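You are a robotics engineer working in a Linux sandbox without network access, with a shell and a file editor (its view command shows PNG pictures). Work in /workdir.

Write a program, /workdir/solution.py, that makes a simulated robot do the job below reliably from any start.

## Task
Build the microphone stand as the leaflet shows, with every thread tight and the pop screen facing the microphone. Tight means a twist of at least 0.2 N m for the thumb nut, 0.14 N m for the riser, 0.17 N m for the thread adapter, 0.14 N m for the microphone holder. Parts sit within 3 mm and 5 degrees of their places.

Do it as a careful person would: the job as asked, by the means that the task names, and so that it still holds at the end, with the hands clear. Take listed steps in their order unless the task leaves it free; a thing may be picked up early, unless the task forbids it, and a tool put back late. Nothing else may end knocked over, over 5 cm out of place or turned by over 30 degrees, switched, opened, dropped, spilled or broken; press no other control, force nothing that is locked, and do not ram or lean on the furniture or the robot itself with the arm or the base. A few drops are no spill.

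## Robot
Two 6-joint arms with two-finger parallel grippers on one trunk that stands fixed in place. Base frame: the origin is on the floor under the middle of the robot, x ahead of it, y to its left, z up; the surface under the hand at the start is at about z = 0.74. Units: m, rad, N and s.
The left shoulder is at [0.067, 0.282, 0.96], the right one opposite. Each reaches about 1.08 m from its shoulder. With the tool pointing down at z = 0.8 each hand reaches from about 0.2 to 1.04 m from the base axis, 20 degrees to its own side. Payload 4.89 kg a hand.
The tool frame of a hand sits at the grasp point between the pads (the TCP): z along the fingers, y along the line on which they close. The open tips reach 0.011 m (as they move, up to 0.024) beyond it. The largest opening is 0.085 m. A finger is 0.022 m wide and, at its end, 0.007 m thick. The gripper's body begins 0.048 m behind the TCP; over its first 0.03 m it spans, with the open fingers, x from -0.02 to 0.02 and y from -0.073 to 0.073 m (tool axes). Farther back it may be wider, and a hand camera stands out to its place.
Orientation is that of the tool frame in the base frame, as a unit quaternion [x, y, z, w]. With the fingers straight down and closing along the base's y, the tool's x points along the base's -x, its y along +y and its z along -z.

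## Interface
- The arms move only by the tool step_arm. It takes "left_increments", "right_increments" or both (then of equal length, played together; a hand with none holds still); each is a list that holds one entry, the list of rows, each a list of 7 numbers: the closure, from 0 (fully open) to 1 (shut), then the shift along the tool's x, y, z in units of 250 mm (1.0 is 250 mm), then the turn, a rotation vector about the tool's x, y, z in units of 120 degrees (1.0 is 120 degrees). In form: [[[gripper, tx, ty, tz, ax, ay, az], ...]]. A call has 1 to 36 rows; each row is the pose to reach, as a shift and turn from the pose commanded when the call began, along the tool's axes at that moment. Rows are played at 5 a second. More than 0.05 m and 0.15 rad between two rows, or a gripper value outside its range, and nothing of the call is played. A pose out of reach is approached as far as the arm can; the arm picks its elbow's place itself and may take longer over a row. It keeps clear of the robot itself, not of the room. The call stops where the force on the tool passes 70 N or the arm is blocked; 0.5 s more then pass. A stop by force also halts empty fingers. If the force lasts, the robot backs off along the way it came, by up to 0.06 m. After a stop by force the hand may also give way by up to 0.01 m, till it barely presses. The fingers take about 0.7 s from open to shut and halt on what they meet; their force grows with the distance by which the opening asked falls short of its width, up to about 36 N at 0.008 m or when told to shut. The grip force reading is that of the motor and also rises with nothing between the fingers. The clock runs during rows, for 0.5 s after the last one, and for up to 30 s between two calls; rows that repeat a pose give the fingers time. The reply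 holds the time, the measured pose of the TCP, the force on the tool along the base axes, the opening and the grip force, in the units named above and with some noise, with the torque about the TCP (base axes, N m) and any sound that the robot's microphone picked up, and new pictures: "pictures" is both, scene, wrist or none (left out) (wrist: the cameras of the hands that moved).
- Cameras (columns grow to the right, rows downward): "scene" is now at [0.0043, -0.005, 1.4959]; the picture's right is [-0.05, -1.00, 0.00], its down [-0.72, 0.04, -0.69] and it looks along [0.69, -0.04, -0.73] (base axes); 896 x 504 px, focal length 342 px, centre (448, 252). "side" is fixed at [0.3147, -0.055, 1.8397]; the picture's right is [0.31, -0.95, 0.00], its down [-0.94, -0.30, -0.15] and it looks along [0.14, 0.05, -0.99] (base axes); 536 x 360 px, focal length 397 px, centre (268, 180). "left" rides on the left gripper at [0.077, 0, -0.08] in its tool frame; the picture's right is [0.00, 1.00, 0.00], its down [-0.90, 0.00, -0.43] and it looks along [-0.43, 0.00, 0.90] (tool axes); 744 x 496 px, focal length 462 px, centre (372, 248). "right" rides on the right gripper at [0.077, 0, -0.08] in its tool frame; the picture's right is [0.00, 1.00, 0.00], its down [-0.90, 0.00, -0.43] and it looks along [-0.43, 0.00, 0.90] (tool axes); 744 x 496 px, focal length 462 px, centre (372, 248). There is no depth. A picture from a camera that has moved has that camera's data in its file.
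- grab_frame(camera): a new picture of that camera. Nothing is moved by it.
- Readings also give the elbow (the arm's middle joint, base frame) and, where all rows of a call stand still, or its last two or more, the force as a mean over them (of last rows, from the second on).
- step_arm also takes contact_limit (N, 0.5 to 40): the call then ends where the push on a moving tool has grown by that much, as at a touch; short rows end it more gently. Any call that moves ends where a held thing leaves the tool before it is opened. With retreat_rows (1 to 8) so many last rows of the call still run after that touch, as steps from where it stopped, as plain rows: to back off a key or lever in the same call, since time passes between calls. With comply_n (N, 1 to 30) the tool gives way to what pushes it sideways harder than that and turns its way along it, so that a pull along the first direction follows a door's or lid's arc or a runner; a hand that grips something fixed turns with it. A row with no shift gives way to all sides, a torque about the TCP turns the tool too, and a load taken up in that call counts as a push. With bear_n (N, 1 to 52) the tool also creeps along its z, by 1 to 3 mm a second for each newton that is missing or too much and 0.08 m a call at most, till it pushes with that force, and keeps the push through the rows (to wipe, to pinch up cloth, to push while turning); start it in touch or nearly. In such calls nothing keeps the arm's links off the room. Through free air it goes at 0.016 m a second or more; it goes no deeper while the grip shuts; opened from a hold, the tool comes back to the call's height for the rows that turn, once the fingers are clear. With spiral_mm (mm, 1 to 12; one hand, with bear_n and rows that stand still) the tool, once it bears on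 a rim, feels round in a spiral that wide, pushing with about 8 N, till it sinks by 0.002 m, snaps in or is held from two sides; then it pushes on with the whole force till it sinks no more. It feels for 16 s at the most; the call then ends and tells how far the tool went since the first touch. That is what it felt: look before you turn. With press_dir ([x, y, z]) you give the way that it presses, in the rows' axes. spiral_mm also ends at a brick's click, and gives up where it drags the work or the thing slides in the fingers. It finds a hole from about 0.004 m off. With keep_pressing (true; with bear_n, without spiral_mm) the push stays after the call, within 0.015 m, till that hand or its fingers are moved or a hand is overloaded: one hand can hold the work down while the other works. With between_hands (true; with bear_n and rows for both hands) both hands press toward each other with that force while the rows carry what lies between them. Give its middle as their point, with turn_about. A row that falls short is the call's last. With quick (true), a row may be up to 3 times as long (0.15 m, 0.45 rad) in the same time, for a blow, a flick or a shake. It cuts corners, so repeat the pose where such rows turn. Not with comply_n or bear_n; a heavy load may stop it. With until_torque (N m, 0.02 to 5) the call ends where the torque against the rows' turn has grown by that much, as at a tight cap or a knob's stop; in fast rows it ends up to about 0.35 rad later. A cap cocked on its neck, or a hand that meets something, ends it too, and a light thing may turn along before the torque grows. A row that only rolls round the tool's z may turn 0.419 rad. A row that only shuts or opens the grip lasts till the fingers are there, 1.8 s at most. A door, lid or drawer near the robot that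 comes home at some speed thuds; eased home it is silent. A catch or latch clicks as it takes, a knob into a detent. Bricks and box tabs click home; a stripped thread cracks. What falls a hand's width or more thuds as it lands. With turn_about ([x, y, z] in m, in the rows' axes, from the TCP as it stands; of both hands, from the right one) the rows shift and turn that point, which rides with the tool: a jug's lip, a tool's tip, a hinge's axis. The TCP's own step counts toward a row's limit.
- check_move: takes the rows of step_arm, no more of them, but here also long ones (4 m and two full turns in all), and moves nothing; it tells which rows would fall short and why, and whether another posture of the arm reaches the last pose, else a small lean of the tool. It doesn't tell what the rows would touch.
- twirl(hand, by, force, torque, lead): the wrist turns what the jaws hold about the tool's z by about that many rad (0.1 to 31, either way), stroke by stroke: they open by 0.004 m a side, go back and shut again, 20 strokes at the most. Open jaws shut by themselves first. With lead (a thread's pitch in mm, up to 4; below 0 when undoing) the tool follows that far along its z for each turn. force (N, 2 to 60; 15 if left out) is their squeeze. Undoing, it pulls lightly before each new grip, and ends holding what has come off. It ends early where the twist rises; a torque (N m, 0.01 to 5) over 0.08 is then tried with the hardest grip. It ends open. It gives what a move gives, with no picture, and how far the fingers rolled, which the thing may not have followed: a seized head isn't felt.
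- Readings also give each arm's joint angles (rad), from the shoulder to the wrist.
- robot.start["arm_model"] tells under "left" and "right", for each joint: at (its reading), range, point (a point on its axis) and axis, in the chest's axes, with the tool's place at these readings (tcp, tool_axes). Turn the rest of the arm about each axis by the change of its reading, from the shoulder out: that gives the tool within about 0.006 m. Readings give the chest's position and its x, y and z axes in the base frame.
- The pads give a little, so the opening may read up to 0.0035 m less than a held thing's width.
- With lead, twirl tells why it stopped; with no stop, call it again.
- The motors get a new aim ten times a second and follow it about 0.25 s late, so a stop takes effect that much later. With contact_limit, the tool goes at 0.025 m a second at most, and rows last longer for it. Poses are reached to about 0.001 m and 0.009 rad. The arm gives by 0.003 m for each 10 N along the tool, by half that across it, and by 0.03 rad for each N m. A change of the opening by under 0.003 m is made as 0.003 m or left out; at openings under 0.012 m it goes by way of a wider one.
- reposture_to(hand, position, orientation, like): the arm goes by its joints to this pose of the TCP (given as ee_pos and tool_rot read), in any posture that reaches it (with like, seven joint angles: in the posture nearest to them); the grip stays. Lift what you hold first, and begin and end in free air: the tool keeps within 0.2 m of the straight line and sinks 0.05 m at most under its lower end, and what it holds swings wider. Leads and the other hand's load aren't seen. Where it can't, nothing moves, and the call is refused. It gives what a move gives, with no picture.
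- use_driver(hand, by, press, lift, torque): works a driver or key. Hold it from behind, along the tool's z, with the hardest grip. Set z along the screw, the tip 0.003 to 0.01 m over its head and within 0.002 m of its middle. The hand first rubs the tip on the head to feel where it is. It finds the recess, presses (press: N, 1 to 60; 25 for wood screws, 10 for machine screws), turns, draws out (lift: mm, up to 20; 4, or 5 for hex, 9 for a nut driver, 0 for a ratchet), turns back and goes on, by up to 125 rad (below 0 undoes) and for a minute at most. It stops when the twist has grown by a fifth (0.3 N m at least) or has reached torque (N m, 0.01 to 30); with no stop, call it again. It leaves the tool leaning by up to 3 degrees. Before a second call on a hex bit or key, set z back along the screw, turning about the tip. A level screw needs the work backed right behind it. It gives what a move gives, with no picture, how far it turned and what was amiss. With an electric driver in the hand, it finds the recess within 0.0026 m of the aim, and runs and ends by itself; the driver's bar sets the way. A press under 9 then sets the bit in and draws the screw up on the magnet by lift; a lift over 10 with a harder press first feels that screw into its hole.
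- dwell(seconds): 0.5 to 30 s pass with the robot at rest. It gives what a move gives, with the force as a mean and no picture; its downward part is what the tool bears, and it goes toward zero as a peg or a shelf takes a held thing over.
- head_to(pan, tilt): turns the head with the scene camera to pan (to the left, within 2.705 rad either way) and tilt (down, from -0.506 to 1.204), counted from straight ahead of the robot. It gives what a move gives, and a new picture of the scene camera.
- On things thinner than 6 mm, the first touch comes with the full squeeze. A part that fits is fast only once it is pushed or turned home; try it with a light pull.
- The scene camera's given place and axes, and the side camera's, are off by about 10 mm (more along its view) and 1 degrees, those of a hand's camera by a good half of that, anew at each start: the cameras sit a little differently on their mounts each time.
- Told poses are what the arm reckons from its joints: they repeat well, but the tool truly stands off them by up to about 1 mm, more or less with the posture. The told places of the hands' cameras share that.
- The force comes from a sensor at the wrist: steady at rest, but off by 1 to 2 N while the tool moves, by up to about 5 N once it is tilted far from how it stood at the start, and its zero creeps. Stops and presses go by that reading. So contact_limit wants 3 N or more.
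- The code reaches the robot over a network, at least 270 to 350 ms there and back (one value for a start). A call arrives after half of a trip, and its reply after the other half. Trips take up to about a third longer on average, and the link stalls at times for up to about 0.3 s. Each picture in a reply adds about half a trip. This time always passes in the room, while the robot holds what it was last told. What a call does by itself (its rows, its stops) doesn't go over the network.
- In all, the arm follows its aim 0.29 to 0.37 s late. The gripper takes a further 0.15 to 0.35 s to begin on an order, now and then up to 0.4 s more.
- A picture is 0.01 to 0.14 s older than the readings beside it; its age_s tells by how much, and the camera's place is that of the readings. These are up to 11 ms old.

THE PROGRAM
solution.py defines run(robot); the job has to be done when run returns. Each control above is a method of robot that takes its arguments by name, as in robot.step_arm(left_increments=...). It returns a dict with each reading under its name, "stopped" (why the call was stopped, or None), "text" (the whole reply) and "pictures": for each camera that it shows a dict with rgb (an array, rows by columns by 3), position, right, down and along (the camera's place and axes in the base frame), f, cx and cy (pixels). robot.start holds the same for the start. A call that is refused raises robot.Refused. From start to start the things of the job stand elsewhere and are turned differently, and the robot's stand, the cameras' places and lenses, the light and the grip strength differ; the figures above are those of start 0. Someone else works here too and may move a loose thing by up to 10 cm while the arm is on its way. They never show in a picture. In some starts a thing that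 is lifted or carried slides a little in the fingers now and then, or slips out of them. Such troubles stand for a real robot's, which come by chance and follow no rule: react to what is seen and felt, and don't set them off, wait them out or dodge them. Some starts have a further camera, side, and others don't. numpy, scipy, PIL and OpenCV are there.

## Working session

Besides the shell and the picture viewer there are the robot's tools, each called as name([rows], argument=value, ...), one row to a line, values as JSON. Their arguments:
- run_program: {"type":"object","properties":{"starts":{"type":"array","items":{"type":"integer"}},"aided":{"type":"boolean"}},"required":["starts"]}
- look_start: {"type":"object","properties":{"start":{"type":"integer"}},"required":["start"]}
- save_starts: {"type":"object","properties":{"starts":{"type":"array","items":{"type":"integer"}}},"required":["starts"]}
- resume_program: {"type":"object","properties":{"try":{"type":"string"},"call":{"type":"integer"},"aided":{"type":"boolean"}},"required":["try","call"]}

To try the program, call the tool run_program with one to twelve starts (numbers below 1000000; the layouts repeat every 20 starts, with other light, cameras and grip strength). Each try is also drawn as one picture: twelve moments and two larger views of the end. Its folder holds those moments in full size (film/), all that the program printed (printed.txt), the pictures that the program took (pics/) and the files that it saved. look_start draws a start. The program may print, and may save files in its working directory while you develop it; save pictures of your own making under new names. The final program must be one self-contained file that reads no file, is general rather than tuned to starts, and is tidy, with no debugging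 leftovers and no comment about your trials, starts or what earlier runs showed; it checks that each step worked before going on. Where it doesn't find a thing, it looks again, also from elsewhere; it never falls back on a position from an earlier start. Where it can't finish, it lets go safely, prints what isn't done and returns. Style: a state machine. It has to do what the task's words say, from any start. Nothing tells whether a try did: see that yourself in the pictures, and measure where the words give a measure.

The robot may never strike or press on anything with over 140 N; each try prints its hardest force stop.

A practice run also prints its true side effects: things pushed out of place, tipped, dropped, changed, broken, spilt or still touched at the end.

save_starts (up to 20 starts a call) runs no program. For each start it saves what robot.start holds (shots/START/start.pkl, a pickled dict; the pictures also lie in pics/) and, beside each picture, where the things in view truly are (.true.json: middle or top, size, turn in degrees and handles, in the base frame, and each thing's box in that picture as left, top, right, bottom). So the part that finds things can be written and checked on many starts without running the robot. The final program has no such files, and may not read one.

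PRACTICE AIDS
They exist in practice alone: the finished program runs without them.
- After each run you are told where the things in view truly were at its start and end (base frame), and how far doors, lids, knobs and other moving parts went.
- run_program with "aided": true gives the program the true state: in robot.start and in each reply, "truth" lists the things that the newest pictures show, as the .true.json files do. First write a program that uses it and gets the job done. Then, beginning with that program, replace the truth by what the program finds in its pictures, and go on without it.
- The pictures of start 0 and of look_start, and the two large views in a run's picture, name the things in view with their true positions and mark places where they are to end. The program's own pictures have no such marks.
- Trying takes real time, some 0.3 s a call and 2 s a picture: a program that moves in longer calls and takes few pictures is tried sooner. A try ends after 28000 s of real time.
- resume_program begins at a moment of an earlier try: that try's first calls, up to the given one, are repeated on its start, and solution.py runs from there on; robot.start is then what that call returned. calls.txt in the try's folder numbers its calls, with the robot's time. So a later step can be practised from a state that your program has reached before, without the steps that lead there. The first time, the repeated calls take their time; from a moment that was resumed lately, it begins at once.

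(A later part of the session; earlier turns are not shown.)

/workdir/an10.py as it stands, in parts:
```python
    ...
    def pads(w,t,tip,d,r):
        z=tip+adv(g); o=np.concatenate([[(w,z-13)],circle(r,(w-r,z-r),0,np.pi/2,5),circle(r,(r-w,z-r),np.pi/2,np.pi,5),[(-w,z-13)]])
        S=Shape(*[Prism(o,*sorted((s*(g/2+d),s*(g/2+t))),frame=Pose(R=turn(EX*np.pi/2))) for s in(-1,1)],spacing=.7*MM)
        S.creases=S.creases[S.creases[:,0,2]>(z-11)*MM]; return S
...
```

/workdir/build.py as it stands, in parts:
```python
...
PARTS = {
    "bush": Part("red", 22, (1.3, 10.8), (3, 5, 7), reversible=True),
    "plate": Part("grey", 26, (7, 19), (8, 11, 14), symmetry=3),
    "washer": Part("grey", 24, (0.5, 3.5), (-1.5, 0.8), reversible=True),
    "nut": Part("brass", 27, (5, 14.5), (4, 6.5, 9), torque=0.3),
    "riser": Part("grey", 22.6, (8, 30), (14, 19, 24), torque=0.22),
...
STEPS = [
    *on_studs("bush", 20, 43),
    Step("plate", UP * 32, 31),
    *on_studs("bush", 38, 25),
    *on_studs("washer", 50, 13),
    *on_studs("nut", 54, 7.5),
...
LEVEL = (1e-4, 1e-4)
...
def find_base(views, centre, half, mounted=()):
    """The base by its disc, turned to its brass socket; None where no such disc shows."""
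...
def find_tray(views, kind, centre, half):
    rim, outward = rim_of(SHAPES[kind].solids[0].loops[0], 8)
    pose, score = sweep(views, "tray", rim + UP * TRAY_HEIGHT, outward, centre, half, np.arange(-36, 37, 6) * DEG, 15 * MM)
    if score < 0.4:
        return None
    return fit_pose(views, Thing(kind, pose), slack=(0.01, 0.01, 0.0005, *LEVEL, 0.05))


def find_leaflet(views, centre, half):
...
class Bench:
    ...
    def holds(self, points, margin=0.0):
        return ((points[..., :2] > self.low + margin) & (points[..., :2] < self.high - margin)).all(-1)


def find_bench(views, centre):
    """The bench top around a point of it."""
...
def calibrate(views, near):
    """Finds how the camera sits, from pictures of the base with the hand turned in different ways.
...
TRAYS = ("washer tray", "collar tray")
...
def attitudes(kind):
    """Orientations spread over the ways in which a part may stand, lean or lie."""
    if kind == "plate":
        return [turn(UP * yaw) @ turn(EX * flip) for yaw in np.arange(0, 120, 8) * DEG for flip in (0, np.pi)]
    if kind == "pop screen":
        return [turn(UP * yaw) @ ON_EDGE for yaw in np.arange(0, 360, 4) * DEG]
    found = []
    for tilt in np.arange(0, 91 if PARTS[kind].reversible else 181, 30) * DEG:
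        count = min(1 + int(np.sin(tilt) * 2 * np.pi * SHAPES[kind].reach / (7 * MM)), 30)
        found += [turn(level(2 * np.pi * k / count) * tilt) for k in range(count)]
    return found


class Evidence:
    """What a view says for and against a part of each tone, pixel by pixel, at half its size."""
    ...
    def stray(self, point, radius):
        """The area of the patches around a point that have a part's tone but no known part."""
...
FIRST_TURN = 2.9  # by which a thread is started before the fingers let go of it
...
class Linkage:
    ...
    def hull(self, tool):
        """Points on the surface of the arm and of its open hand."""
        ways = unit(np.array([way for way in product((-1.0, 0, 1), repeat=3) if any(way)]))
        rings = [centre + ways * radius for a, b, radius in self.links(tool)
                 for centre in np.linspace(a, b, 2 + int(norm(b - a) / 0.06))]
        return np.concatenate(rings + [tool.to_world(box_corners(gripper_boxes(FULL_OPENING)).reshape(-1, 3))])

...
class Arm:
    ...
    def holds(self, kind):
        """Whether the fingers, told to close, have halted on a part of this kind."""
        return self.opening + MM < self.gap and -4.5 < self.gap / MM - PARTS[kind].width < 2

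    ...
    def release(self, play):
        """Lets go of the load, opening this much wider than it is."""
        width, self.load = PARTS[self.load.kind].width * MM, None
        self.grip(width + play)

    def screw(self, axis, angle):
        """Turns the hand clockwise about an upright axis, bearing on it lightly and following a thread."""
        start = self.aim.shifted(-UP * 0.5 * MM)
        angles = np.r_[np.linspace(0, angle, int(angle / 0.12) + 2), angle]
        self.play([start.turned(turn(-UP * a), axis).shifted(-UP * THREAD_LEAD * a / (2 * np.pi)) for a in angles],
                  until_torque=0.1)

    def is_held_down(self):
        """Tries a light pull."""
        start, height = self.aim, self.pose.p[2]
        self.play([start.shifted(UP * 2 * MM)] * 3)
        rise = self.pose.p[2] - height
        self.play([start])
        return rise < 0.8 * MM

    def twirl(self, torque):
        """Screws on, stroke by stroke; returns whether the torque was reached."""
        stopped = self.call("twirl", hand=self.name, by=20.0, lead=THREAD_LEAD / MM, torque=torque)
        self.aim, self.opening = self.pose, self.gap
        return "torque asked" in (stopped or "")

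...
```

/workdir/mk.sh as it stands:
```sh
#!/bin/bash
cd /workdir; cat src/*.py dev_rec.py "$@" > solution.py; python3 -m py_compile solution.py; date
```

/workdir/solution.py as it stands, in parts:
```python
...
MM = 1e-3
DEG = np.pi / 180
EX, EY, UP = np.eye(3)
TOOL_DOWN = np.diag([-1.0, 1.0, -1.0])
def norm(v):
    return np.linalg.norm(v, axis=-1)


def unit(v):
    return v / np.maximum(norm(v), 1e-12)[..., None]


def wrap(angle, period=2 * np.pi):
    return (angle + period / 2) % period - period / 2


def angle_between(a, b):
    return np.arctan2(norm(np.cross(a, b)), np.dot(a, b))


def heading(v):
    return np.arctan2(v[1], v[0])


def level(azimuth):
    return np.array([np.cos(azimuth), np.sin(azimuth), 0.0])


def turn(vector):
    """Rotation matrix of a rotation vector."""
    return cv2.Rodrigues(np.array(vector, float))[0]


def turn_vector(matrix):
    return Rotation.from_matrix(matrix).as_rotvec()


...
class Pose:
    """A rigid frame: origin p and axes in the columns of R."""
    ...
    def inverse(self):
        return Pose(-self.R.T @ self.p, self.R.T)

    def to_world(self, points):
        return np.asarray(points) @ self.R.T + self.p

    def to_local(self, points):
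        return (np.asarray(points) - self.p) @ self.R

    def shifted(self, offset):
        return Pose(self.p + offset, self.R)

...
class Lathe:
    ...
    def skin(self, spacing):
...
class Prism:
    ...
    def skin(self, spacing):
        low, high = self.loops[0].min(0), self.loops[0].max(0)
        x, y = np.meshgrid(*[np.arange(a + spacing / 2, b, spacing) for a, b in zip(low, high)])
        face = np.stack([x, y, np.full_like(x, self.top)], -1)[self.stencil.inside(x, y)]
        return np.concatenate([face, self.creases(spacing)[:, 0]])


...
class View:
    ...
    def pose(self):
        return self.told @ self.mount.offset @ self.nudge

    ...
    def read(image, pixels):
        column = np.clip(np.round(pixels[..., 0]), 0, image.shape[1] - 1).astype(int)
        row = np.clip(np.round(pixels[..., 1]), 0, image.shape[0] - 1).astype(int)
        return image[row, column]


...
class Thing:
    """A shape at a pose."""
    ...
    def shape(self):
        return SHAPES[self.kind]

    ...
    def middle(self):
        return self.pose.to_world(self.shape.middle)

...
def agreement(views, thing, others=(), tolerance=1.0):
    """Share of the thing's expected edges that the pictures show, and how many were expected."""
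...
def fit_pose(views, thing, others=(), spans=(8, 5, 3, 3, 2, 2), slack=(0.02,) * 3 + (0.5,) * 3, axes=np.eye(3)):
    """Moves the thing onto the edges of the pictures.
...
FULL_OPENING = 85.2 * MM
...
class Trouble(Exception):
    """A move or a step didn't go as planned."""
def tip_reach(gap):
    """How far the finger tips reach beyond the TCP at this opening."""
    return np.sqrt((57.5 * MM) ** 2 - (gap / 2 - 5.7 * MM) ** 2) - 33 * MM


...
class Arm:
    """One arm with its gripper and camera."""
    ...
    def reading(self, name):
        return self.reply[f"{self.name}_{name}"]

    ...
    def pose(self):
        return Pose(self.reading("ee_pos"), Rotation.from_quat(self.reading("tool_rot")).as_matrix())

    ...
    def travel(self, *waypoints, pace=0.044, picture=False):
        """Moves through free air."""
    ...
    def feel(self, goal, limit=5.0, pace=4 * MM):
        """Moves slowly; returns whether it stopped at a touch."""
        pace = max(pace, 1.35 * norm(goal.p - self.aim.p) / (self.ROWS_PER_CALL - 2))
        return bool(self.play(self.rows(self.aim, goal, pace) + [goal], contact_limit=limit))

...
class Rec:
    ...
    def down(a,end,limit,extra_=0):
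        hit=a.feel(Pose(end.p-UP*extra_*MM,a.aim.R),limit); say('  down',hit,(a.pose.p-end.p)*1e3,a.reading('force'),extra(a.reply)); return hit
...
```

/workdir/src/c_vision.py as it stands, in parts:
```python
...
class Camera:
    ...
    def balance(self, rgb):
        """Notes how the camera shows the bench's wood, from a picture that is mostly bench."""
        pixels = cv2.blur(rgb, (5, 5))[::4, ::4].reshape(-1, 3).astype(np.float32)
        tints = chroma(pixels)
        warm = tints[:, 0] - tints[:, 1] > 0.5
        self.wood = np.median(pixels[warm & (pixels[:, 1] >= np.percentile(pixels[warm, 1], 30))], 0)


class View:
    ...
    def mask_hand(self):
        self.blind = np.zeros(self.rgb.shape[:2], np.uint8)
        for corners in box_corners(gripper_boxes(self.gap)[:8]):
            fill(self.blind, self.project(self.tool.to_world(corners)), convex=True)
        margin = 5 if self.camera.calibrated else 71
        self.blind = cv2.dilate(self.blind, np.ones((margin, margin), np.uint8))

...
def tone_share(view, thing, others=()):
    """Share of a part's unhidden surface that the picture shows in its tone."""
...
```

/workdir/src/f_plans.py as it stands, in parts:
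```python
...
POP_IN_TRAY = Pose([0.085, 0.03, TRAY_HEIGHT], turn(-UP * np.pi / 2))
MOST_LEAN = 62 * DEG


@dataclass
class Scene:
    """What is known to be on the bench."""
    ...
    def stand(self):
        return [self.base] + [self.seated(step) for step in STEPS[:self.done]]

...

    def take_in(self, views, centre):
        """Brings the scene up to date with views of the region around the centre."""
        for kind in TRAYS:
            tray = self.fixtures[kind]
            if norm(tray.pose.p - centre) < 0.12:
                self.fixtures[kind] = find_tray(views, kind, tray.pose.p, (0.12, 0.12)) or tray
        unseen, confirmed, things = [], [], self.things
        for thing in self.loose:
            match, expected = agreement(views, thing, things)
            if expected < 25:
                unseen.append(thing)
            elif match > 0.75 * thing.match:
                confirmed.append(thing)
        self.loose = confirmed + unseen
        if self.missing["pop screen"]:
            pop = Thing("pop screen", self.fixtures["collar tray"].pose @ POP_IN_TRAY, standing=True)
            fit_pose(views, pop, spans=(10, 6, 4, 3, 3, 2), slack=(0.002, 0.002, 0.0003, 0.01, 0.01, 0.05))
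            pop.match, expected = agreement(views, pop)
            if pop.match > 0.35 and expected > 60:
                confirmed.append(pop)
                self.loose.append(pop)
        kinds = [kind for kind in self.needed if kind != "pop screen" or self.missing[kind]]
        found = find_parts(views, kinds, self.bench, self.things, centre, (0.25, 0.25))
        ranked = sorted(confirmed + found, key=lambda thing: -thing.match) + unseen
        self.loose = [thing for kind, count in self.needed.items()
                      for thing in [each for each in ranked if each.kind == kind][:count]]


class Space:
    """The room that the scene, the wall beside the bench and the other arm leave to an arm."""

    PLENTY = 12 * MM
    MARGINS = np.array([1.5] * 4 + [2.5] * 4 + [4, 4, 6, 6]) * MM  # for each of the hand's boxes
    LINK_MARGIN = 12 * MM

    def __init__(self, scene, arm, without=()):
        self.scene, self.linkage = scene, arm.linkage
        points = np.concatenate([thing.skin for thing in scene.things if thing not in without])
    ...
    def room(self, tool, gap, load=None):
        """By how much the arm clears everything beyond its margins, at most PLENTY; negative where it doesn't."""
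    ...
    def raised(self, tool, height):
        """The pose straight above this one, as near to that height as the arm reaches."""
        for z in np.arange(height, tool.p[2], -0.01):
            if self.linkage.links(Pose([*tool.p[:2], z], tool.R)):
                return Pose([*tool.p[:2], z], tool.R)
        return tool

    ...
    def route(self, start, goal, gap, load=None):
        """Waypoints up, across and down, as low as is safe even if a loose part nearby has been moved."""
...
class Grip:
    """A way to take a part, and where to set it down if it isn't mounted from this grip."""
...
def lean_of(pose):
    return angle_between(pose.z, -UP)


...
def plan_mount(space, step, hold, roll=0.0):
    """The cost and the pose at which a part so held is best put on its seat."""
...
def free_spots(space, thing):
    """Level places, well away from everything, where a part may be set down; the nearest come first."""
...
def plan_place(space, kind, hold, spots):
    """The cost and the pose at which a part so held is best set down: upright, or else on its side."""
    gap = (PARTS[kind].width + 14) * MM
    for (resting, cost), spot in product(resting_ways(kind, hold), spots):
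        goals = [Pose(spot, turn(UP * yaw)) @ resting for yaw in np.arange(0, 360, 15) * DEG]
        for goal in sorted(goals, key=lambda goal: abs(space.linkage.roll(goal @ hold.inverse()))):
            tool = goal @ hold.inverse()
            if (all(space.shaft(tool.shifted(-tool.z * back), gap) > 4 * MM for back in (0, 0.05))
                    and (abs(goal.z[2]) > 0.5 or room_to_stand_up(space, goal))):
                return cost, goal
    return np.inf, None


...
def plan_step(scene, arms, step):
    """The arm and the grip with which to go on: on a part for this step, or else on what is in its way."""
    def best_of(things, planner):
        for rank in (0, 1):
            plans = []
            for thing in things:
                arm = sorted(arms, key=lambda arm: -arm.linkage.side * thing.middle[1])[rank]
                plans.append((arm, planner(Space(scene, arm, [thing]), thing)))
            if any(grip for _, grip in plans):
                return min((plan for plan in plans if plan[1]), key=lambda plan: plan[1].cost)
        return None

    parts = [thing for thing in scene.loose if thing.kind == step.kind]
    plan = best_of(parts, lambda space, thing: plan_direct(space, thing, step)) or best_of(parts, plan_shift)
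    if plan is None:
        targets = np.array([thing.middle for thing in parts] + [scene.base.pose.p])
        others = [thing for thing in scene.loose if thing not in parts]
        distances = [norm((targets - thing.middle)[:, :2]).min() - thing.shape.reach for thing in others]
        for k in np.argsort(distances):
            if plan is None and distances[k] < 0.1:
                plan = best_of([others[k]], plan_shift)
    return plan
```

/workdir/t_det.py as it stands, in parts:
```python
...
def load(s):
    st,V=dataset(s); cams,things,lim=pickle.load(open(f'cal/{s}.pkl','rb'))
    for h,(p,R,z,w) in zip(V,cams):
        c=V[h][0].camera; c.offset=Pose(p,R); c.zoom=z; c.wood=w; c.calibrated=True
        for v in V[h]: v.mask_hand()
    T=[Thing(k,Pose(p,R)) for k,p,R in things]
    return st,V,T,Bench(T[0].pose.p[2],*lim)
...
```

```bash
cd /workdir && python3 - <<'E'
s=open('src/f_plans.py').read()
i=s.index('    def take_in(self')
s=s[:i]+'''    def sight_base(self, views, others=(), search=False):
        """Fits the base to the views, near its last place or after a search; returns whether they show it."""
        start = Pose([*self.base.pose.p[:2], self.bench.height], self.base.pose.R)
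        base = find_base(views, start.p, (0.15, 0.15), STEPS[:self.done]) if search else Thing("base", start)
        if base is None:
            return False
        for shift, yaw in [(0.01, 0.1)] * (2 * search) + [(0.002, 0.01)]:
            hiding = [Thing(step.kind, base.pose @ Pose(step.seat * MM)) for step in STEPS[:self.done]] + list(others)
            fit_pose(views, base, hiding, (10, 6, 4, 3, 2, 2), (shift, shift, 0.0007, *LEVEL, yaw))
        base.match = agreement(views, base, hiding)[0]
        if base.match < 0.45:
            return False
        self.base = base
        return True

    def sight_loose(self, view, thing):
        """Fits a loose part to a close view; returns whether that shows it."""
        others = self.things
        height, tilt = (1e-4, LEVEL[0]) if thing.standing else (0.001, 0.06)
        fit_pose([view], thing, others, (10, 7, 5, 3, 2, 2), (0.003, 0.003, height, tilt, tilt, 0.05))
        return agreement([view], thing, others)[0] > 0.45 * thing.match and tone_share(view, thing, others) > 0.3

    def sight_seated(self, view, step):
        """How far above its seat the view shows a step's part, or None where it doesn't show it."""
        fits, others = [], self.things
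        for rise in np.arange(0, step.entry + 3, 3) * MM:
            seat = self.seated(step).pose
            thing = Thing(step.kind, seat.shifted(UP * rise))
            fit_pose([view], thing, others, (5, 3, 2, 2), (0.0003, 0.0003, 0.002, 0.003, 0.003, 0.01))
            match, rise = agreement([view], thing, others)[0], thing.pose.p[2] - seat.p[2]
            if match > 0.3 and tone_share(view, thing, others) > 0.4:
                fits.append((match + 0.12 * (abs(rise) < SEATED), rise))
        return max(fits)[1] if fits else None

'''+s[i:]
s=s.replace('''        """Brings the scene up to date with views of the region around the centre."""
''','''        """Brings the scene up to date with views of the region around the centre."""
        if agreement(views, self.base, self.things)[1] > 250 and not self.sight_base(views, self.loose):
            self.sight_base(views, search=True)
''')
s=s.replace("MOST_LEAN = 62 * DEG\n","MOST_LEAN = 62 * DEG\nSEATED = 2.5 * MM\n")
s=s.replace('''class Space:
''','''def sight_load(view, load):
    """The part in the hand, in the tool frame, as the view shows it: it may have slid or tipped between the pads."""
    def fitted(offset, slide, tip):
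        thing = Thing(load.kind, view.tool @ load.pose.shifted(offset))
        fit_pose([view], thing, (), (8, 5, 3, 3, 2, 2), (0.002, 0.001, slide, 0.2 * tip, tip, 0.03), view.tool.R)
        return Thing(load.kind, view.tool.inverse() @ thing.pose, agreement([view], thing)[0])

    offset, slide = np.zeros(3), 0.3 * MM
    best = fitted(offset, slide, 0.05)
    if best.match < 0.5 or norm(best.middle - load.middle) > 1.5 * MM:
        for x, z in product((0, -3, 3), (0, 2.5, 5, 8)):
            fit = fitted(np.array([x, 0, z]) * MM, 2 * MM, 0.1)
            if fit.match > best.match + 0.04:
                best, offset, slide = fit, fit.middle - load.middle, 2 * MM
    if angle_between(best.pose.z, load.pose.z) * load.shape.reach < 1.5 * MM:
        best = fitted(offset, slide, LEVEL[0])
    return best if best.match > 0.3 else load


class Space:
''')
s=s.replace('''    parts = [thing for thing in scene.loose if thing.kind == step.kind]
''','''    parts = [thing for thing in scene.loose if thing.kind == step.kind]
    parts = [thing for thing in parts if norm((thing.pose.p - scene.seated(step).pose.p)[:2]) < 5 * MM] or parts
''')
s=s.replace('''    gap = (PARTS[kind].width + 14) * MM
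    for (resting''','''    if kind == "pop screen":
        return 0.0, space.scene.fixtures["collar tray"].pose @ POP_IN_TRAY
    gap = (PARTS[kind].width + 14) * MM
    for (resting''')
open('src/f_plans.py','w').write(s)
E
cat > src/g_job.py <<'E'


# ------------------------------------------------------------------------------------------------
# The job
# ------------------------------------------------------------------------------------------------

WORK_AREA = np.array([0.62, 0.0, 0.74])
OVERVIEWS = [(0.40, 0.28), (0.50, 0.24), (0.34, 0.20)]
SURVEY_ROLLS = [(2.4, 1.2, -0.35), (1.8, 0.45, -1.1)]
MOST_TRIES = 14  # grips and troubles for one step


class State(Enum):
    SET_UP = auto()
    CHOOSE = auto()
    SEARCH = auto()
    PICK = auto()
    SET_DOWN = auto()
    MOUNT = auto()
    TIGHTEN = auto()
    VERIFY = auto()
    RECOVER = auto()
    FINISH = auto()
    END = auto()


class Job:
    """The state machine. Each state's method returns the next state, or raises Trouble."""

    def __init__(self, robot):
        self.arms = [Arm(robot, name) for name in ("left", "right")]
        for arm, other in zip(self.arms, self.arms[::-1]):
            arm.keep_out = other.linkage.hull(other.park)
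        self.arm = self.arms[0]  # the one at work; the other is parked
        self.scene = None
        self.grip = None
        self.leads = []  # places to look at before the next grip
        self.searched = 0  # places looked at in search of this step's part
        self.surveys = 0
        self.tries = 0
        self.carries = 0  # troubles with the part that is in the hand
        self.rise = None  # how far above its seat this step's part is, once it is let go there

    def run(self):
        state = State.SET_UP
        while state is not State.END:
            try:
                state = getattr(self, state.name.lower())()
            except Trouble as trouble:
                print(f"{state.name.lower()}: {trouble}")
                self.tries += 1
                state = State.RECOVER if self.tries < MOST_TRIES else State.FINISH

    @property
    def step(self):
        return STEPS[self.scene.done]

    # Ways of moving and looking

    def use(self, arm):
        if arm is not self.arm:
            self.go(self.arm.park, picture=False)
            self.arm = arm

    def go(self, goal, opening=None, picture=True):
        """Takes the working hand to a pose by a clear way, setting its fingers before it comes down."""
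        arm = self.arm
        way = Space(self.scene, arm).route(arm.aim, goal, arm.gap, arm.load)
        if opening is not None and abs(opening - arm.opening) > 2 * MM:
            arm.travel(*way[:-1])
            arm.grip(opening)
            way = way[-1:]
        arm.travel(*way, picture=picture)

    def look_around(self, centre):
        """Views of a place from above, with the hand turned in different ways."""
        arm, views = self.arm, []
        space, home = Space(self.scene, arm), np.array([0.5, 0.1 * arm.linkage.side, 0])
        hang = arm.load.skin[:, 2].max() if arm.load else 0.0
        position = np.r_[centre[:2], self.scene.bench.height + 0.3 + max(hang - 0.05, 0)]
        self.surveys += 1
        for roll in SURVEY_ROLLS[self.surveys > 2 and self.surveys % 2]:
            for pull in np.arange(0, 0.25, 0.04):
                tool = arm.linkage.tool(position + unit(home - centre * [1, 1, 0]) * pull, -UP, -arm.linkage.side * roll)
                tool = tool.shifted(tool.R[:, 0] * 0.09)
                if space.room(tool, FULL_OPENING, arm.load) > 8 * MM:
                    self.go(tool, None if arm.load else FULL_OPENING)
                    views.append(arm.view())
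                    break
        return views

    def search_places(self):
        """Where to look for a part that is missing, the likeliest places first."""
        scene = self.scene
        trays = [scene.fixtures[kind].pose.p for kind in TRAYS]
        if self.step.kind not in ("bush", "plate", "washer", "nut"):
            trays.reverse()
        xs, ys = [np.linspace(low + 0.15, high - 0.15, count)
                  for low, high, count in zip(scene.bench.low, scene.bench.high, (2, 4))]
        spread = [np.array([x, y, scene.bench.height]) for x, y in product(xs, ys)]
        return [trays[0], scene.base.pose.p, trays[1], trays[0]] + sorted(spread, key=lambda p: norm(p - trays[0]))

    def calibrate_arm(self, near):
        """Calibrates the working hand's camera on the base; returns the base and the highest view of it."""
        arm, views = self.arm, []
        side, twist = arm.linkage.side, (self.tries % 3) * 20 * DEG
        for height, yaw, back in ((0.32, 0, 0.03), (0.15, -100 * side, 0.01), (0.13, 0, 0.01), (0.15, 100 * side, 0.01)):
            yaw = yaw * DEG + twist
            arm.travel(Pose(near + UP * height - level(yaw) * back, turn(UP * yaw) @ TOOL_DOWN), picture=True)
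            views.append(arm.view())
        base = calibrate(views, near)
        if base is None:
            raise Trouble(f"the {arm.name} camera can't be calibrated on the base")
        arm.travel(Pose([*arm.aim.p[:2], near[2] + 0.35], arm.aim.R), arm.park)
        return base, views[0]

    # The states

    def set_up(self):
        """Looks over the bench, calibrates the cameras and finds what stays in place."""
        overviews, (x, y) = [], OVERVIEWS[self.tries % len(OVERVIEWS)]
        for self.arm in self.arms:
            arm = self.arm
            arm.opening = FULL_OPENING
            arm.travel(Pose([*arm.aim.p[:2], max(arm.aim.p[2], 1.1)], arm.aim.R),
                       Pose([x, y * arm.linkage.side, arm.park.p[2]], TOOL_DOWN), picture=True)
            overviews.append(arm.view())
            arm.camera.balance(overviews[-1].rgb)
            arm.travel(arm.park)
        base = find_base(overviews, WORK_AREA, (0.3, 0.3))
        if base is None:
            raise Trouble("the base isn't to be seen")
        high_views = list(overviews)
        for self.arm in self.arms:
            base, view = self.calibrate_arm(np.r_[base.pose.p[:2], WORK_AREA[2]])
            high_views.append(view)
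        for view in high_views:
            view.mask_hand()
        centre = base.pose.p
        fixtures = {kind: find_tray(overviews, kind, centre + EY * 0.26 * side, (0.2, 0.15))
                    for kind, side in zip(TRAYS, (1, -1))}
        fixtures["leaflet"] = find_leaflet(high_views, centre + EX * 0.25, (0.2, 0.25))
        for kind, thing in fixtures.items():
            if thing is None:
                raise Trouble(f"the {kind} isn't to be seen")
        self.scene = Scene(find_bench(overviews, centre), base, fixtures)
        self.leads, self.tries = [fixtures[kind].pose.p for kind in reversed(TRAYS)], 0
        return State.CHOOSE

    def choose(self):
        """Decides whether to look or to grip next, and plans the grip."""
        scene = self.scene
        if scene.done == len(STEPS) or self.tries >= MOST_TRIES:
            return State.FINISH
        if self.leads:
            return State.SEARCH
        absent = all(thing.kind != self.step.kind for thing in scene.loose)
        if absent or (scene.missing and scene.done == 0 and self.searched < 3):
            places = self.search_places()
            if self.searched >= len(places):
                print(f"no {self.step.kind} is to be seen")
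                return State.FINISH
            self.leads.append(places[self.searched])
            self.searched += 1
            return State.SEARCH
        plan = plan_step(scene, self.arms, self.step)
        if plan is None:
            self.leads += [thing.middle for thing in scene.loose if thing.kind == self.step.kind][:1]
            raise Trouble(f"there is no clear way to grip a {self.step.kind}")
        self.use(plan[0])
        self.grip = plan[1]
        self.tries += 1
        return State.PICK

    def search(self):
        """Surveys the next place of interest."""
        centre = self.leads.pop(0)
        if abs(centre[1]) > 0.12:
            self.use(self.arms[int(centre[1] < 0)])
        views = self.look_around(centre)
        if len(views) > 1:
            self.scene.take_in(views, centre)
        return State.CHOOSE

    def pick(self):
        """Looks at the part from close by, grips it and lifts it."""
        arm, grip, scene = self.arm, self.grip, self.scene
        thing, part = grip.thing, PARTS[grip.thing.kind]
        self.go(grip.tool.shifted(-grip.tool.z * grip.standoff), grip.opening)
        expected = thing.middle
        if not scene.sight_loose(arm.view(), thing):
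            scene.loose.remove(thing)
            raise Trouble(f"the {thing.kind} isn't where it was seen")
        if norm(thing.middle - expected) > 3 * MM:
            return State.CHOOSE
        tool = grip.tool
        hover = tool.shifted(-tool.z * grip.standoff)
        scene.failed.append(tool)
        if arm.feel(hover, tool) and (tool.p - arm.pose.p) @ tool.z > min(3, 0.3 * part.band[1]) * MM:
            arm.feel(hover, limit=15)
            raise Trouble(f"the fingers met something on their way to the {thing.kind}")
        arm.grip((part.width - part.squeeze) * MM)
        if not arm.holds(thing.kind):
            arm.grip(grip.opening)
            arm.feel(hover, limit=15)
            raise Trouble(f"the fingers didn't close on the {thing.kind}")
        scene.loose.remove(thing)
        x, _, z = arm.pose.to_local(thing.pose.p)
        arm.load, self.carries = Thing(thing.kind, Pose([x, grip.hold.p[1], z], grip.hold.R)), 0
        arm.travel(arm.aim.shifted(UP * 0.03), pace=0.01)
        scene.failed.pop()
        return State.MOUNT if grip.place is None else State.SET_DOWN

    def set_down(self):
        """Puts the part in the hand down at a free place, upright if it can."""
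        arm, place = self.arm, self.grip.place
        kind = arm.load.kind
        if place is None:
            space = Space(self.scene, arm)
            place = plan_place(space, kind, arm.load.pose, free_spots(space, Thing(kind, arm.aim @ arm.load.pose)))[1]
        self.grip.place = None
        if place is None:
            raise Trouble(f"there is no place for the {kind}")
        self.go((place @ arm.load.pose.inverse()).shifted(UP * 0.03))
        arm.load = sight_load(arm.view(), arm.load)
        tool = place @ arm.load.pose.inverse()
        if not arm.feel(tool.shifted(UP * 0.025), tool.shifted(UP * 0.008)):
            arm.feel(tool.shifted(-UP * 0.003), limit=4, pace=1.5 * MM)
        back = Grip(arm.load, arm.load.pose, arm.gap + 14 * MM, 0).standoff
        arm.release(14 * MM)
        self.leads.append(place.p)
        arm.travel(arm.aim.shifted(-arm.aim.z * back), pace=0.012)
        return State.CHOOSE

    def line_up(self, hover):
        """Brings the part in the hand over its seat by sight; returns the hand's pose with the part seated."""
        arm, scene = self.arm, self.scene
        goal = plan_mount(Space(scene, arm), self.step, arm.load.pose, arm.linkage.roll(arm.aim))[1]
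        if goal is None:
            self.carries += 3
            raise Trouble(f"the {self.step.kind} can't be mounted from this grip")
        on_base = scene.base.pose.inverse() @ goal
        self.go((goal @ arm.load.pose.inverse()).shifted(hover))
        for _ in range(3):
            view = arm.view()
            if not scene.sight_base([view], [Thing(arm.load.kind, view.tool @ arm.load.pose)]):
                scene.sight_base(self.look_around(scene.base.pose.p), search=True)
                raise Trouble("the base wasn't where it was seen")
            arm.load = sight_load(view, arm.load)
            tool = scene.base.pose @ on_base @ arm.load.pose.inverse()
            miss = arm.aim.inverse() @ tool.shifted(hover)
            if norm(miss.p) < 3 * MM and norm(turn_vector(miss.R)) < 0.03:
                break
            arm.travel(tool.shifted(hover), pace=0.01, picture=True)
        return tool

    def mount(self):
        """Lowers the part onto its seat, or starts it on its thread, and lets go."""
        arm, step = self.arm, self.step
        part, entry = PARTS[step.kind], step.entry * MM
        hover = UP * (entry + 14 * MM)
        tool = self.line_up(hover)
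        seat = self.scene.seated(step).pose.p
        if part.torque:
            touched = arm.feel(tool.shifted(hover), tool, limit=4, pace=2.5 * MM)
            if touched:
                arm.screw(seat, FIRST_TURN)
            entered = touched and arm.is_held_down()
        else:
            tips = (tool.p + tool.z * tip_reach(arm.gap) - seat)[2]
            arm.feel(tool.shifted(hover), tool.shifted(UP * max(0.3 * MM, 0.5 * MM - tips)), limit=12)
            entered = (arm.pose.p - tool.p)[2] < entry - 5 * MM
        if not entered:
            raise Trouble(f"the {step.kind} didn't go onto its place")
        self.rise = min((arm.pose.p - tool.p)[2], entry)
        arm.release(9 * MM)
        return State.TIGHTEN if part.torque else State.VERIFY

    def tighten(self):
        """Takes the part squarely on its thread's axis and screws it tight."""
        arm, step = self.arm, self.step
        part = PARTS[step.kind]
        height = self.rise + part.tips[0] * MM + tip_reach(part.width * MM)
        tool = arm.linkage.tool(self.scene.seated(step).pose.p + UP * height, -UP, arm.linkage.roll(arm.aim))
        if norm(tool.p - arm.aim.p) > 15 * MM:
            self.go(tool.shifted(UP * 0.05), (part.width + 9) * MM, picture=False)
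        if arm.feel(tool) and norm(tool.p - arm.pose.p) > 2 * MM:
            raise Trouble(f"the fingers met something on their way to the {step.kind}")
        if not any(arm.twirl(part.torque) for _ in range(3)):
            raise Trouble(f"the {step.kind} doesn't get tight")
        self.tight = True
        return State.VERIFY

    def verify(self):
        """Checks by sight that the part is on its seat."""
        arm, step, scene = self.arm, self.step, self.scene
        seated, rise = scene.seated(step), None
        height = seated.skin[:, 2].max() + max(self.rise, 0) + 0.045
        arm.travel(Pose([*arm.aim.p[:2], max(height, arm.aim.p[2])], arm.aim.R), pace=0.015, picture=True)
        for roll in (None, 0.0, -1.8, 1.8):
            if roll is not None:
                self.go(arm.linkage.tool(np.r_[seated.pose.p[:2], height + 0.03], -UP, roll))
            view = arm.view()
            scene.sight_base([view], [seated])
            rise = scene.sight_seated(view, step)
            if rise is not None and (abs(rise) < SEATED or roll is not None):
                break
        self.rise = rise
        if rise is None:
            self.leads.append(scene.base.pose.p)
            raise Trouble(f"the {step.kind} isn't on its place")
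        if PARTS[step.kind].torque and not (self.tight and rise < SEATED):
            self.tries += 1
            return State.TIGHTEN if self.tries < MOST_TRIES else State.FINISH
        self.rise, self.tight = None, False
        if rise > SEATED:
            scene.loose.append(Thing(step.kind, seated.pose.shifted(UP * rise), 0.6, standing=True))
            return State.CHOOSE
        scene.done += 1
        scene.failed.clear()
        self.tries = self.searched = 0
        return State.CHOOSE

    def recover(self):
        """Gets the hand clear after a trouble, and goes on from what it finds."""
        arm = self.arm
        place = arm.aim.p
        if arm.load and not arm.holds(arm.load.kind):
            arm.release(9 * MM)
        elif not arm.load and arm.opening < arm.gap - 2 * MM:
            arm.grip(arm.gap + 9 * MM)
        if self.scene is None:
            return State.SET_UP
        if self.rise is not None:
            return State.VERIFY
        arm.feel(Space(self.scene, arm).raised(arm.aim, place[2] + 0.03), limit=15)
        if arm.load:
            self.carries += 1
            mountable = arm.load.kind == self.step.kind and self.grip.direct and self.carries < 3
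            return State.MOUNT if mountable else State.SET_DOWN
        if not self.leads:
            self.leads.append(place)
        return State.CHOOSE

    def finish(self):
        """Lets go of what is held, parks the arms and tells what isn't done."""
        arm = self.arm
        for action in (self.set_down, self.lower_load, self.park):
            try:
                if arm.load or action == self.park:
                    action()
            except Trouble as trouble:
                print(f"finish: {trouble}")
        left = STEPS[self.scene.done if self.scene else 0:]
        print("not mounted: " + ", ".join(step.kind for step in left) if left else "the stand is built")
        return State.END

    def lower_load(self):
        """Lowers the load where it is till it touches, and lets go of it."""
        arm = self.arm
        if arm.holds(arm.load.kind):
            arm.feel(Pose([*arm.aim.p[:2], self.scene.bench.height + 0.02], arm.aim.R), limit=4)
        arm.release(14 * MM)

    def park(self):
        arm = self.arm
        if arm.opening < arm.gap - 2 * MM:
            arm.grip(arm.gap + 9 * MM)
        if self.scene:
            self.go(arm.park, picture=False)
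        else:
            arm.travel(Pose([*arm.aim.p[:2], max(arm.aim.p[2], 1.1)], arm.aim.R), arm.park)


def run(robot):
    Job(robot).run()
E
python3 - <<'E'
def sub(f,a,b,n=1):
    s=open(f).read(); assert s.count(a)>=1,(f,a); open(f,'w').write(s.replace(a,b) if n==0 else s.replace(a,b,n))
sub('/workdir/src/g_job.py',"once it is let go there\n","once it is let go there\n        self.tight = False  # whether its thread has taken the torque\n")
sub('/workdir/src/g_job.py',"""        arm, place = self.arm, self.grip.place
        kind = arm.load.kind
        if place is None:
""","""        arm, place = self.arm, self.grip.place
        kind = arm.load.kind
        if place is None or self.carries:
""")
sub('/workdir/src/g_job.py',"        self.grip.place = None\n","")
sub('/workdir/src/g_job.py',"""            mountable = arm.load.kind == self.step.kind and self.grip.direct and self.carries < 3
            return State.MOUNT if mountable else State.SET_DOWN
""","""            return State.MOUNT if self.grip.place is None and self.carries < 3 else State.SET_DOWN
""")
E
cat > dev_rec.py <<'E'


import pickle as _pk, time as _time, traceback as _tb
def _pack(r):
    r=dict(r)
    if r.get('pictures'): r['pictures']={h:{**p,'rgb':cv2.imencode('.png',p['rgb'],[cv2.IMWRITE_PNG_COMPRESSION,1])[1]} for h,p in r['pictures'].items()}
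    return r
class Rec:
    """records every call and reply"""
    def __init__(s,robot):
        s._r=robot; s.start=robot.start; s.Refused=robot.Refused; s.n=0; s.f=open('calls.pkl','wb'); _pk.dump(('start',{},_pack(robot.start)),s.f); s.tf=open('times.txt','w'); s.t=robot.start['t']; s.w=_time.time()
    def __getattr__(s,name):
        if name.startswith('__'): raise AttributeError(name)
        def f(**k):
            t0=_time.time()
            try: r=getattr(s._r,name)(**k)
            except s.Refused as e: _pk.dump((name,k,{'refused':str(e)}),s.f); s.f.flush(); raise
            t1=_time.time(); s.n+=1; s.last=r; _pk.dump((name,k,_pack(r)),s.f); s.f.flush()
            print(s.n,name,'sim %.1f'%(r['t']-s.t),'real %.1f'%(t1-t0),'think %.1f'%(t0-s.w),'pics',len(r.get('pictures') or {}),_time.strftime('%H:%M:%S'),file=s.tf,flush=True); s.t=r['t']; s.w=t1
            return r
        return f
E
cat > dev_log.py <<'E'

LOG=None; ROBOT=None
def say(*a): print(*[round(float(x),2) if isinstance(x,(float,np.floating)) else x for x in a],file=LOG,flush=True)
np.set_printoptions(precision=1,suppress=True,linewidth=170,legacy='1.25')
def extra(r): return ' | '.join(l for l in r['text'].split('\n') if not l.startswith(('t:','left_','right_','chest','head','left joints','right joints','hardest','stops so')))
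def _wrap(owner,name,after,before=None):
    old=getattr(owner,name) if owner else globals()[name]
    def new(*a,**k):
        b=before(*a,**k) if before else None
        r=old(*a,**k); after(r,b,*a,**k); return r
    setattr(owner,name,new) if owner else globals().__setitem__(name,new)
def _d(t): return f'{t.kind[:3]}:{"S"*t.standing}{t.pose.tilt/DEG:.0f}@{t.middle[0]:.3f},{t.middle[1]:.3f}/{t.match*100:.0f}'
def _state(name):
    old=getattr(Job,name)
    def new(self):
        if name!='choose': say(f'#{ROBOT.n} t{ROBOT.t:.0f} {name.upper()} {self.arm.name[0]}',(f'{self.scene.done}:{self.step.kind}' if self.scene and self.scene.done<len(STEPS) else ''),f'try {self.tries}' if self.tries>1 else '')
        if name=='pick':
            g=self.grip; say('   plan',_d(g.thing),f'cost {g.cost:.1f} lean {lean_of(g.tool)/DEG:.0f} roll {self.arm.linkage.roll(g.tool):.1f} open {g.opening*1e3:.0f} tip {g.hold.to_local(UP*tip_reach(PARTS[g.thing.kind].width*MM))[2]*1e3:.1f}', f'-> {g.place.p[0]:.2f},{g.place.p[1]:.2f} tilt {g.place.tilt/DEG:.0f}' if g.place else '')
        try: return old(self)
        except Trouble as e: say(f'!! #{ROBOT.n} TROUBLE in {name}:',e); raise
    setattr(Job,name,new)
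for _s in State:
    if _s is not State.END: _state(_s.name.lower())
def _a(r,b,self,views,others=(),search=False):
    t=self.base if r else Thing('base',b)
    say('   base',r,'search'*search,(self.base.pose.p-b.p)*1e3,wrap(heading(self.base.pose.R[:,0])-heading(b.R[:,0]))/DEG,'m',self.base.match if r else agreement(views,t,self.stand[1:]+list(others))[0])
_wrap(Scene,'sight_base',_a,lambda self,*a,**k:self.base.pose)
def _a(r,b,self,view,t):
    say('   loose',r,(t.middle-b.to_world(t.shape.middle))*1e3,angle_between(t.pose.z,b.z)/DEG,'m',agreement([view],t,self.things)[0],'of',t.match,'tone',tone_share(view,t,self.things),'stray',Evidence(view,self.bench,self.things).stray(t.middle,.06)*1e6)
_wrap(Scene,'sight_loose',_a,lambda self,view,t:t.pose)
def _a(r,b,self,view,step):
    t=Thing(step.kind,self.seated(step).pose.shifted(UP*(r or 0))); say('   seated',None if r is None else r*1e3,'m',agreement([view],t,self.things)[0],'tone',tone_share(view,t,self.things))
_wrap(Scene,'sight_seated',_a)
_wrap(Scene,'take_in',lambda r,b,self,views,c:say('   survey',f'{c[0]:.2f},{c[1]:.2f}',len(views),'new',' '.join(_d(t) for t in self.loose if t not in b),'| gone',' '.join(_d(t) for t in b if t not in self.loose),'| missing',dict(self.missing)),lambda self,*a:list(self.loose))
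_wrap(None,'sight_load',lambda r,b,view,load:say('   load',(r.pose.p-load.pose.p)*1e3,'tilt',turn_vector(r.pose.R@load.pose.R.T)/DEG,'m',r.match,'SAME'*(r is load),'at',r.pose.p*1e3))
_wrap(None,'calibrate',lambda r,b,views,near:say('   calibrate',r and (r.pose.p*1e3,round(heading(r.pose.R[:,0])/DEG,1),round(r.match,2)),views[0].camera.offset.p*1e3))
_wrap(Arm,'feel',lambda r,b,self,*w,**k:say('   feel',r,(self.pose.p-w[-1].p)*1e3,np.array(self.reading('force')),f'gap {self.gap*1e3:.0f}') if r or self.load else None)
_wrap(Arm,'grip',lambda r,b,self,o:say('   grip',o*1e3,self.gap*1e3,self.reading('grip_force'),(self.pose.p-self.aim.p)*1e3,np.array(self.reading('force'))) if self.gap>o+.002 else None)
_wrap(Arm,'screw',lambda r,b,self,*a:say('   screw',(self.pose.p-b.p)*1e3,np.array(self.reading('force')),self.reading('moment'),extra(self.reply)),lambda self,*a:self.pose)
_wrap(Arm,'is_held_down',lambda r,b,self:say('   held',r,(ROBOT.prev[self.name+'_ee_pos'][2]-b)*1e3,ROBOT.prev.get(self.name+'_mean force')),lambda self:self.reading('ee_pos')[2])
_wrap(Arm,'twirl',lambda r,b,self,tq:say('   twirl',r,(self.pose.p-b.p)*1e3,f'gap {self.gap*1e3:.0f}',extra(self.reply)),lambda self,*a:self.pose)
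def _c(self,*a,**k): ROBOT.prev=self.reply
def _a(r,b,self,*a,**k):
    e=extra(self.reply)
    if e and a[0]=='step_arm' and 'as much as was asked' not in e: say('   note',f'#{ROBOT.n}',e[:300])
_wrap(Arm,'call',_a,_c)
def run(robot):
    global LOG,ROBOT,JOB
    if LOG is None: LOG=open('log.txt','w'); robot=Rec(robot)
    ROBOT=robot; JOB=Job(robot)
    try: JOB.run()
    except Exception: say(_tb.format_exc()); raise
    say('END',f't{ROBOT.t:.0f}',JOB.scene and JOB.scene.done)
E
cat > rd.py <<'E'
import pickle,sys,cv2,glob
def unpack(r):
    for p in (r.get('pictures') or {}).values():
        if p['rgb'].ndim<3: p['rgb']=cv2.imdecode(p['rgb'],cv2.IMREAD_COLOR)
    return r
def calls(run,pics=True):
    f=open(f'/workdir/runs/{run}/calls.pkl','rb'); out=[]
    while True:
        try: n,k,r=pickle.load(f); out.append((n,k,unpack(r) if pics else r))
        except (EOFError,pickle.UnpicklingError): return out
E
./mk.sh dev_log.py; python3 -m pyflakes solution.py 2>&1 | head
```

```text
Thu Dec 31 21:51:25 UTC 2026
python3.13: No module named pyflakes
```

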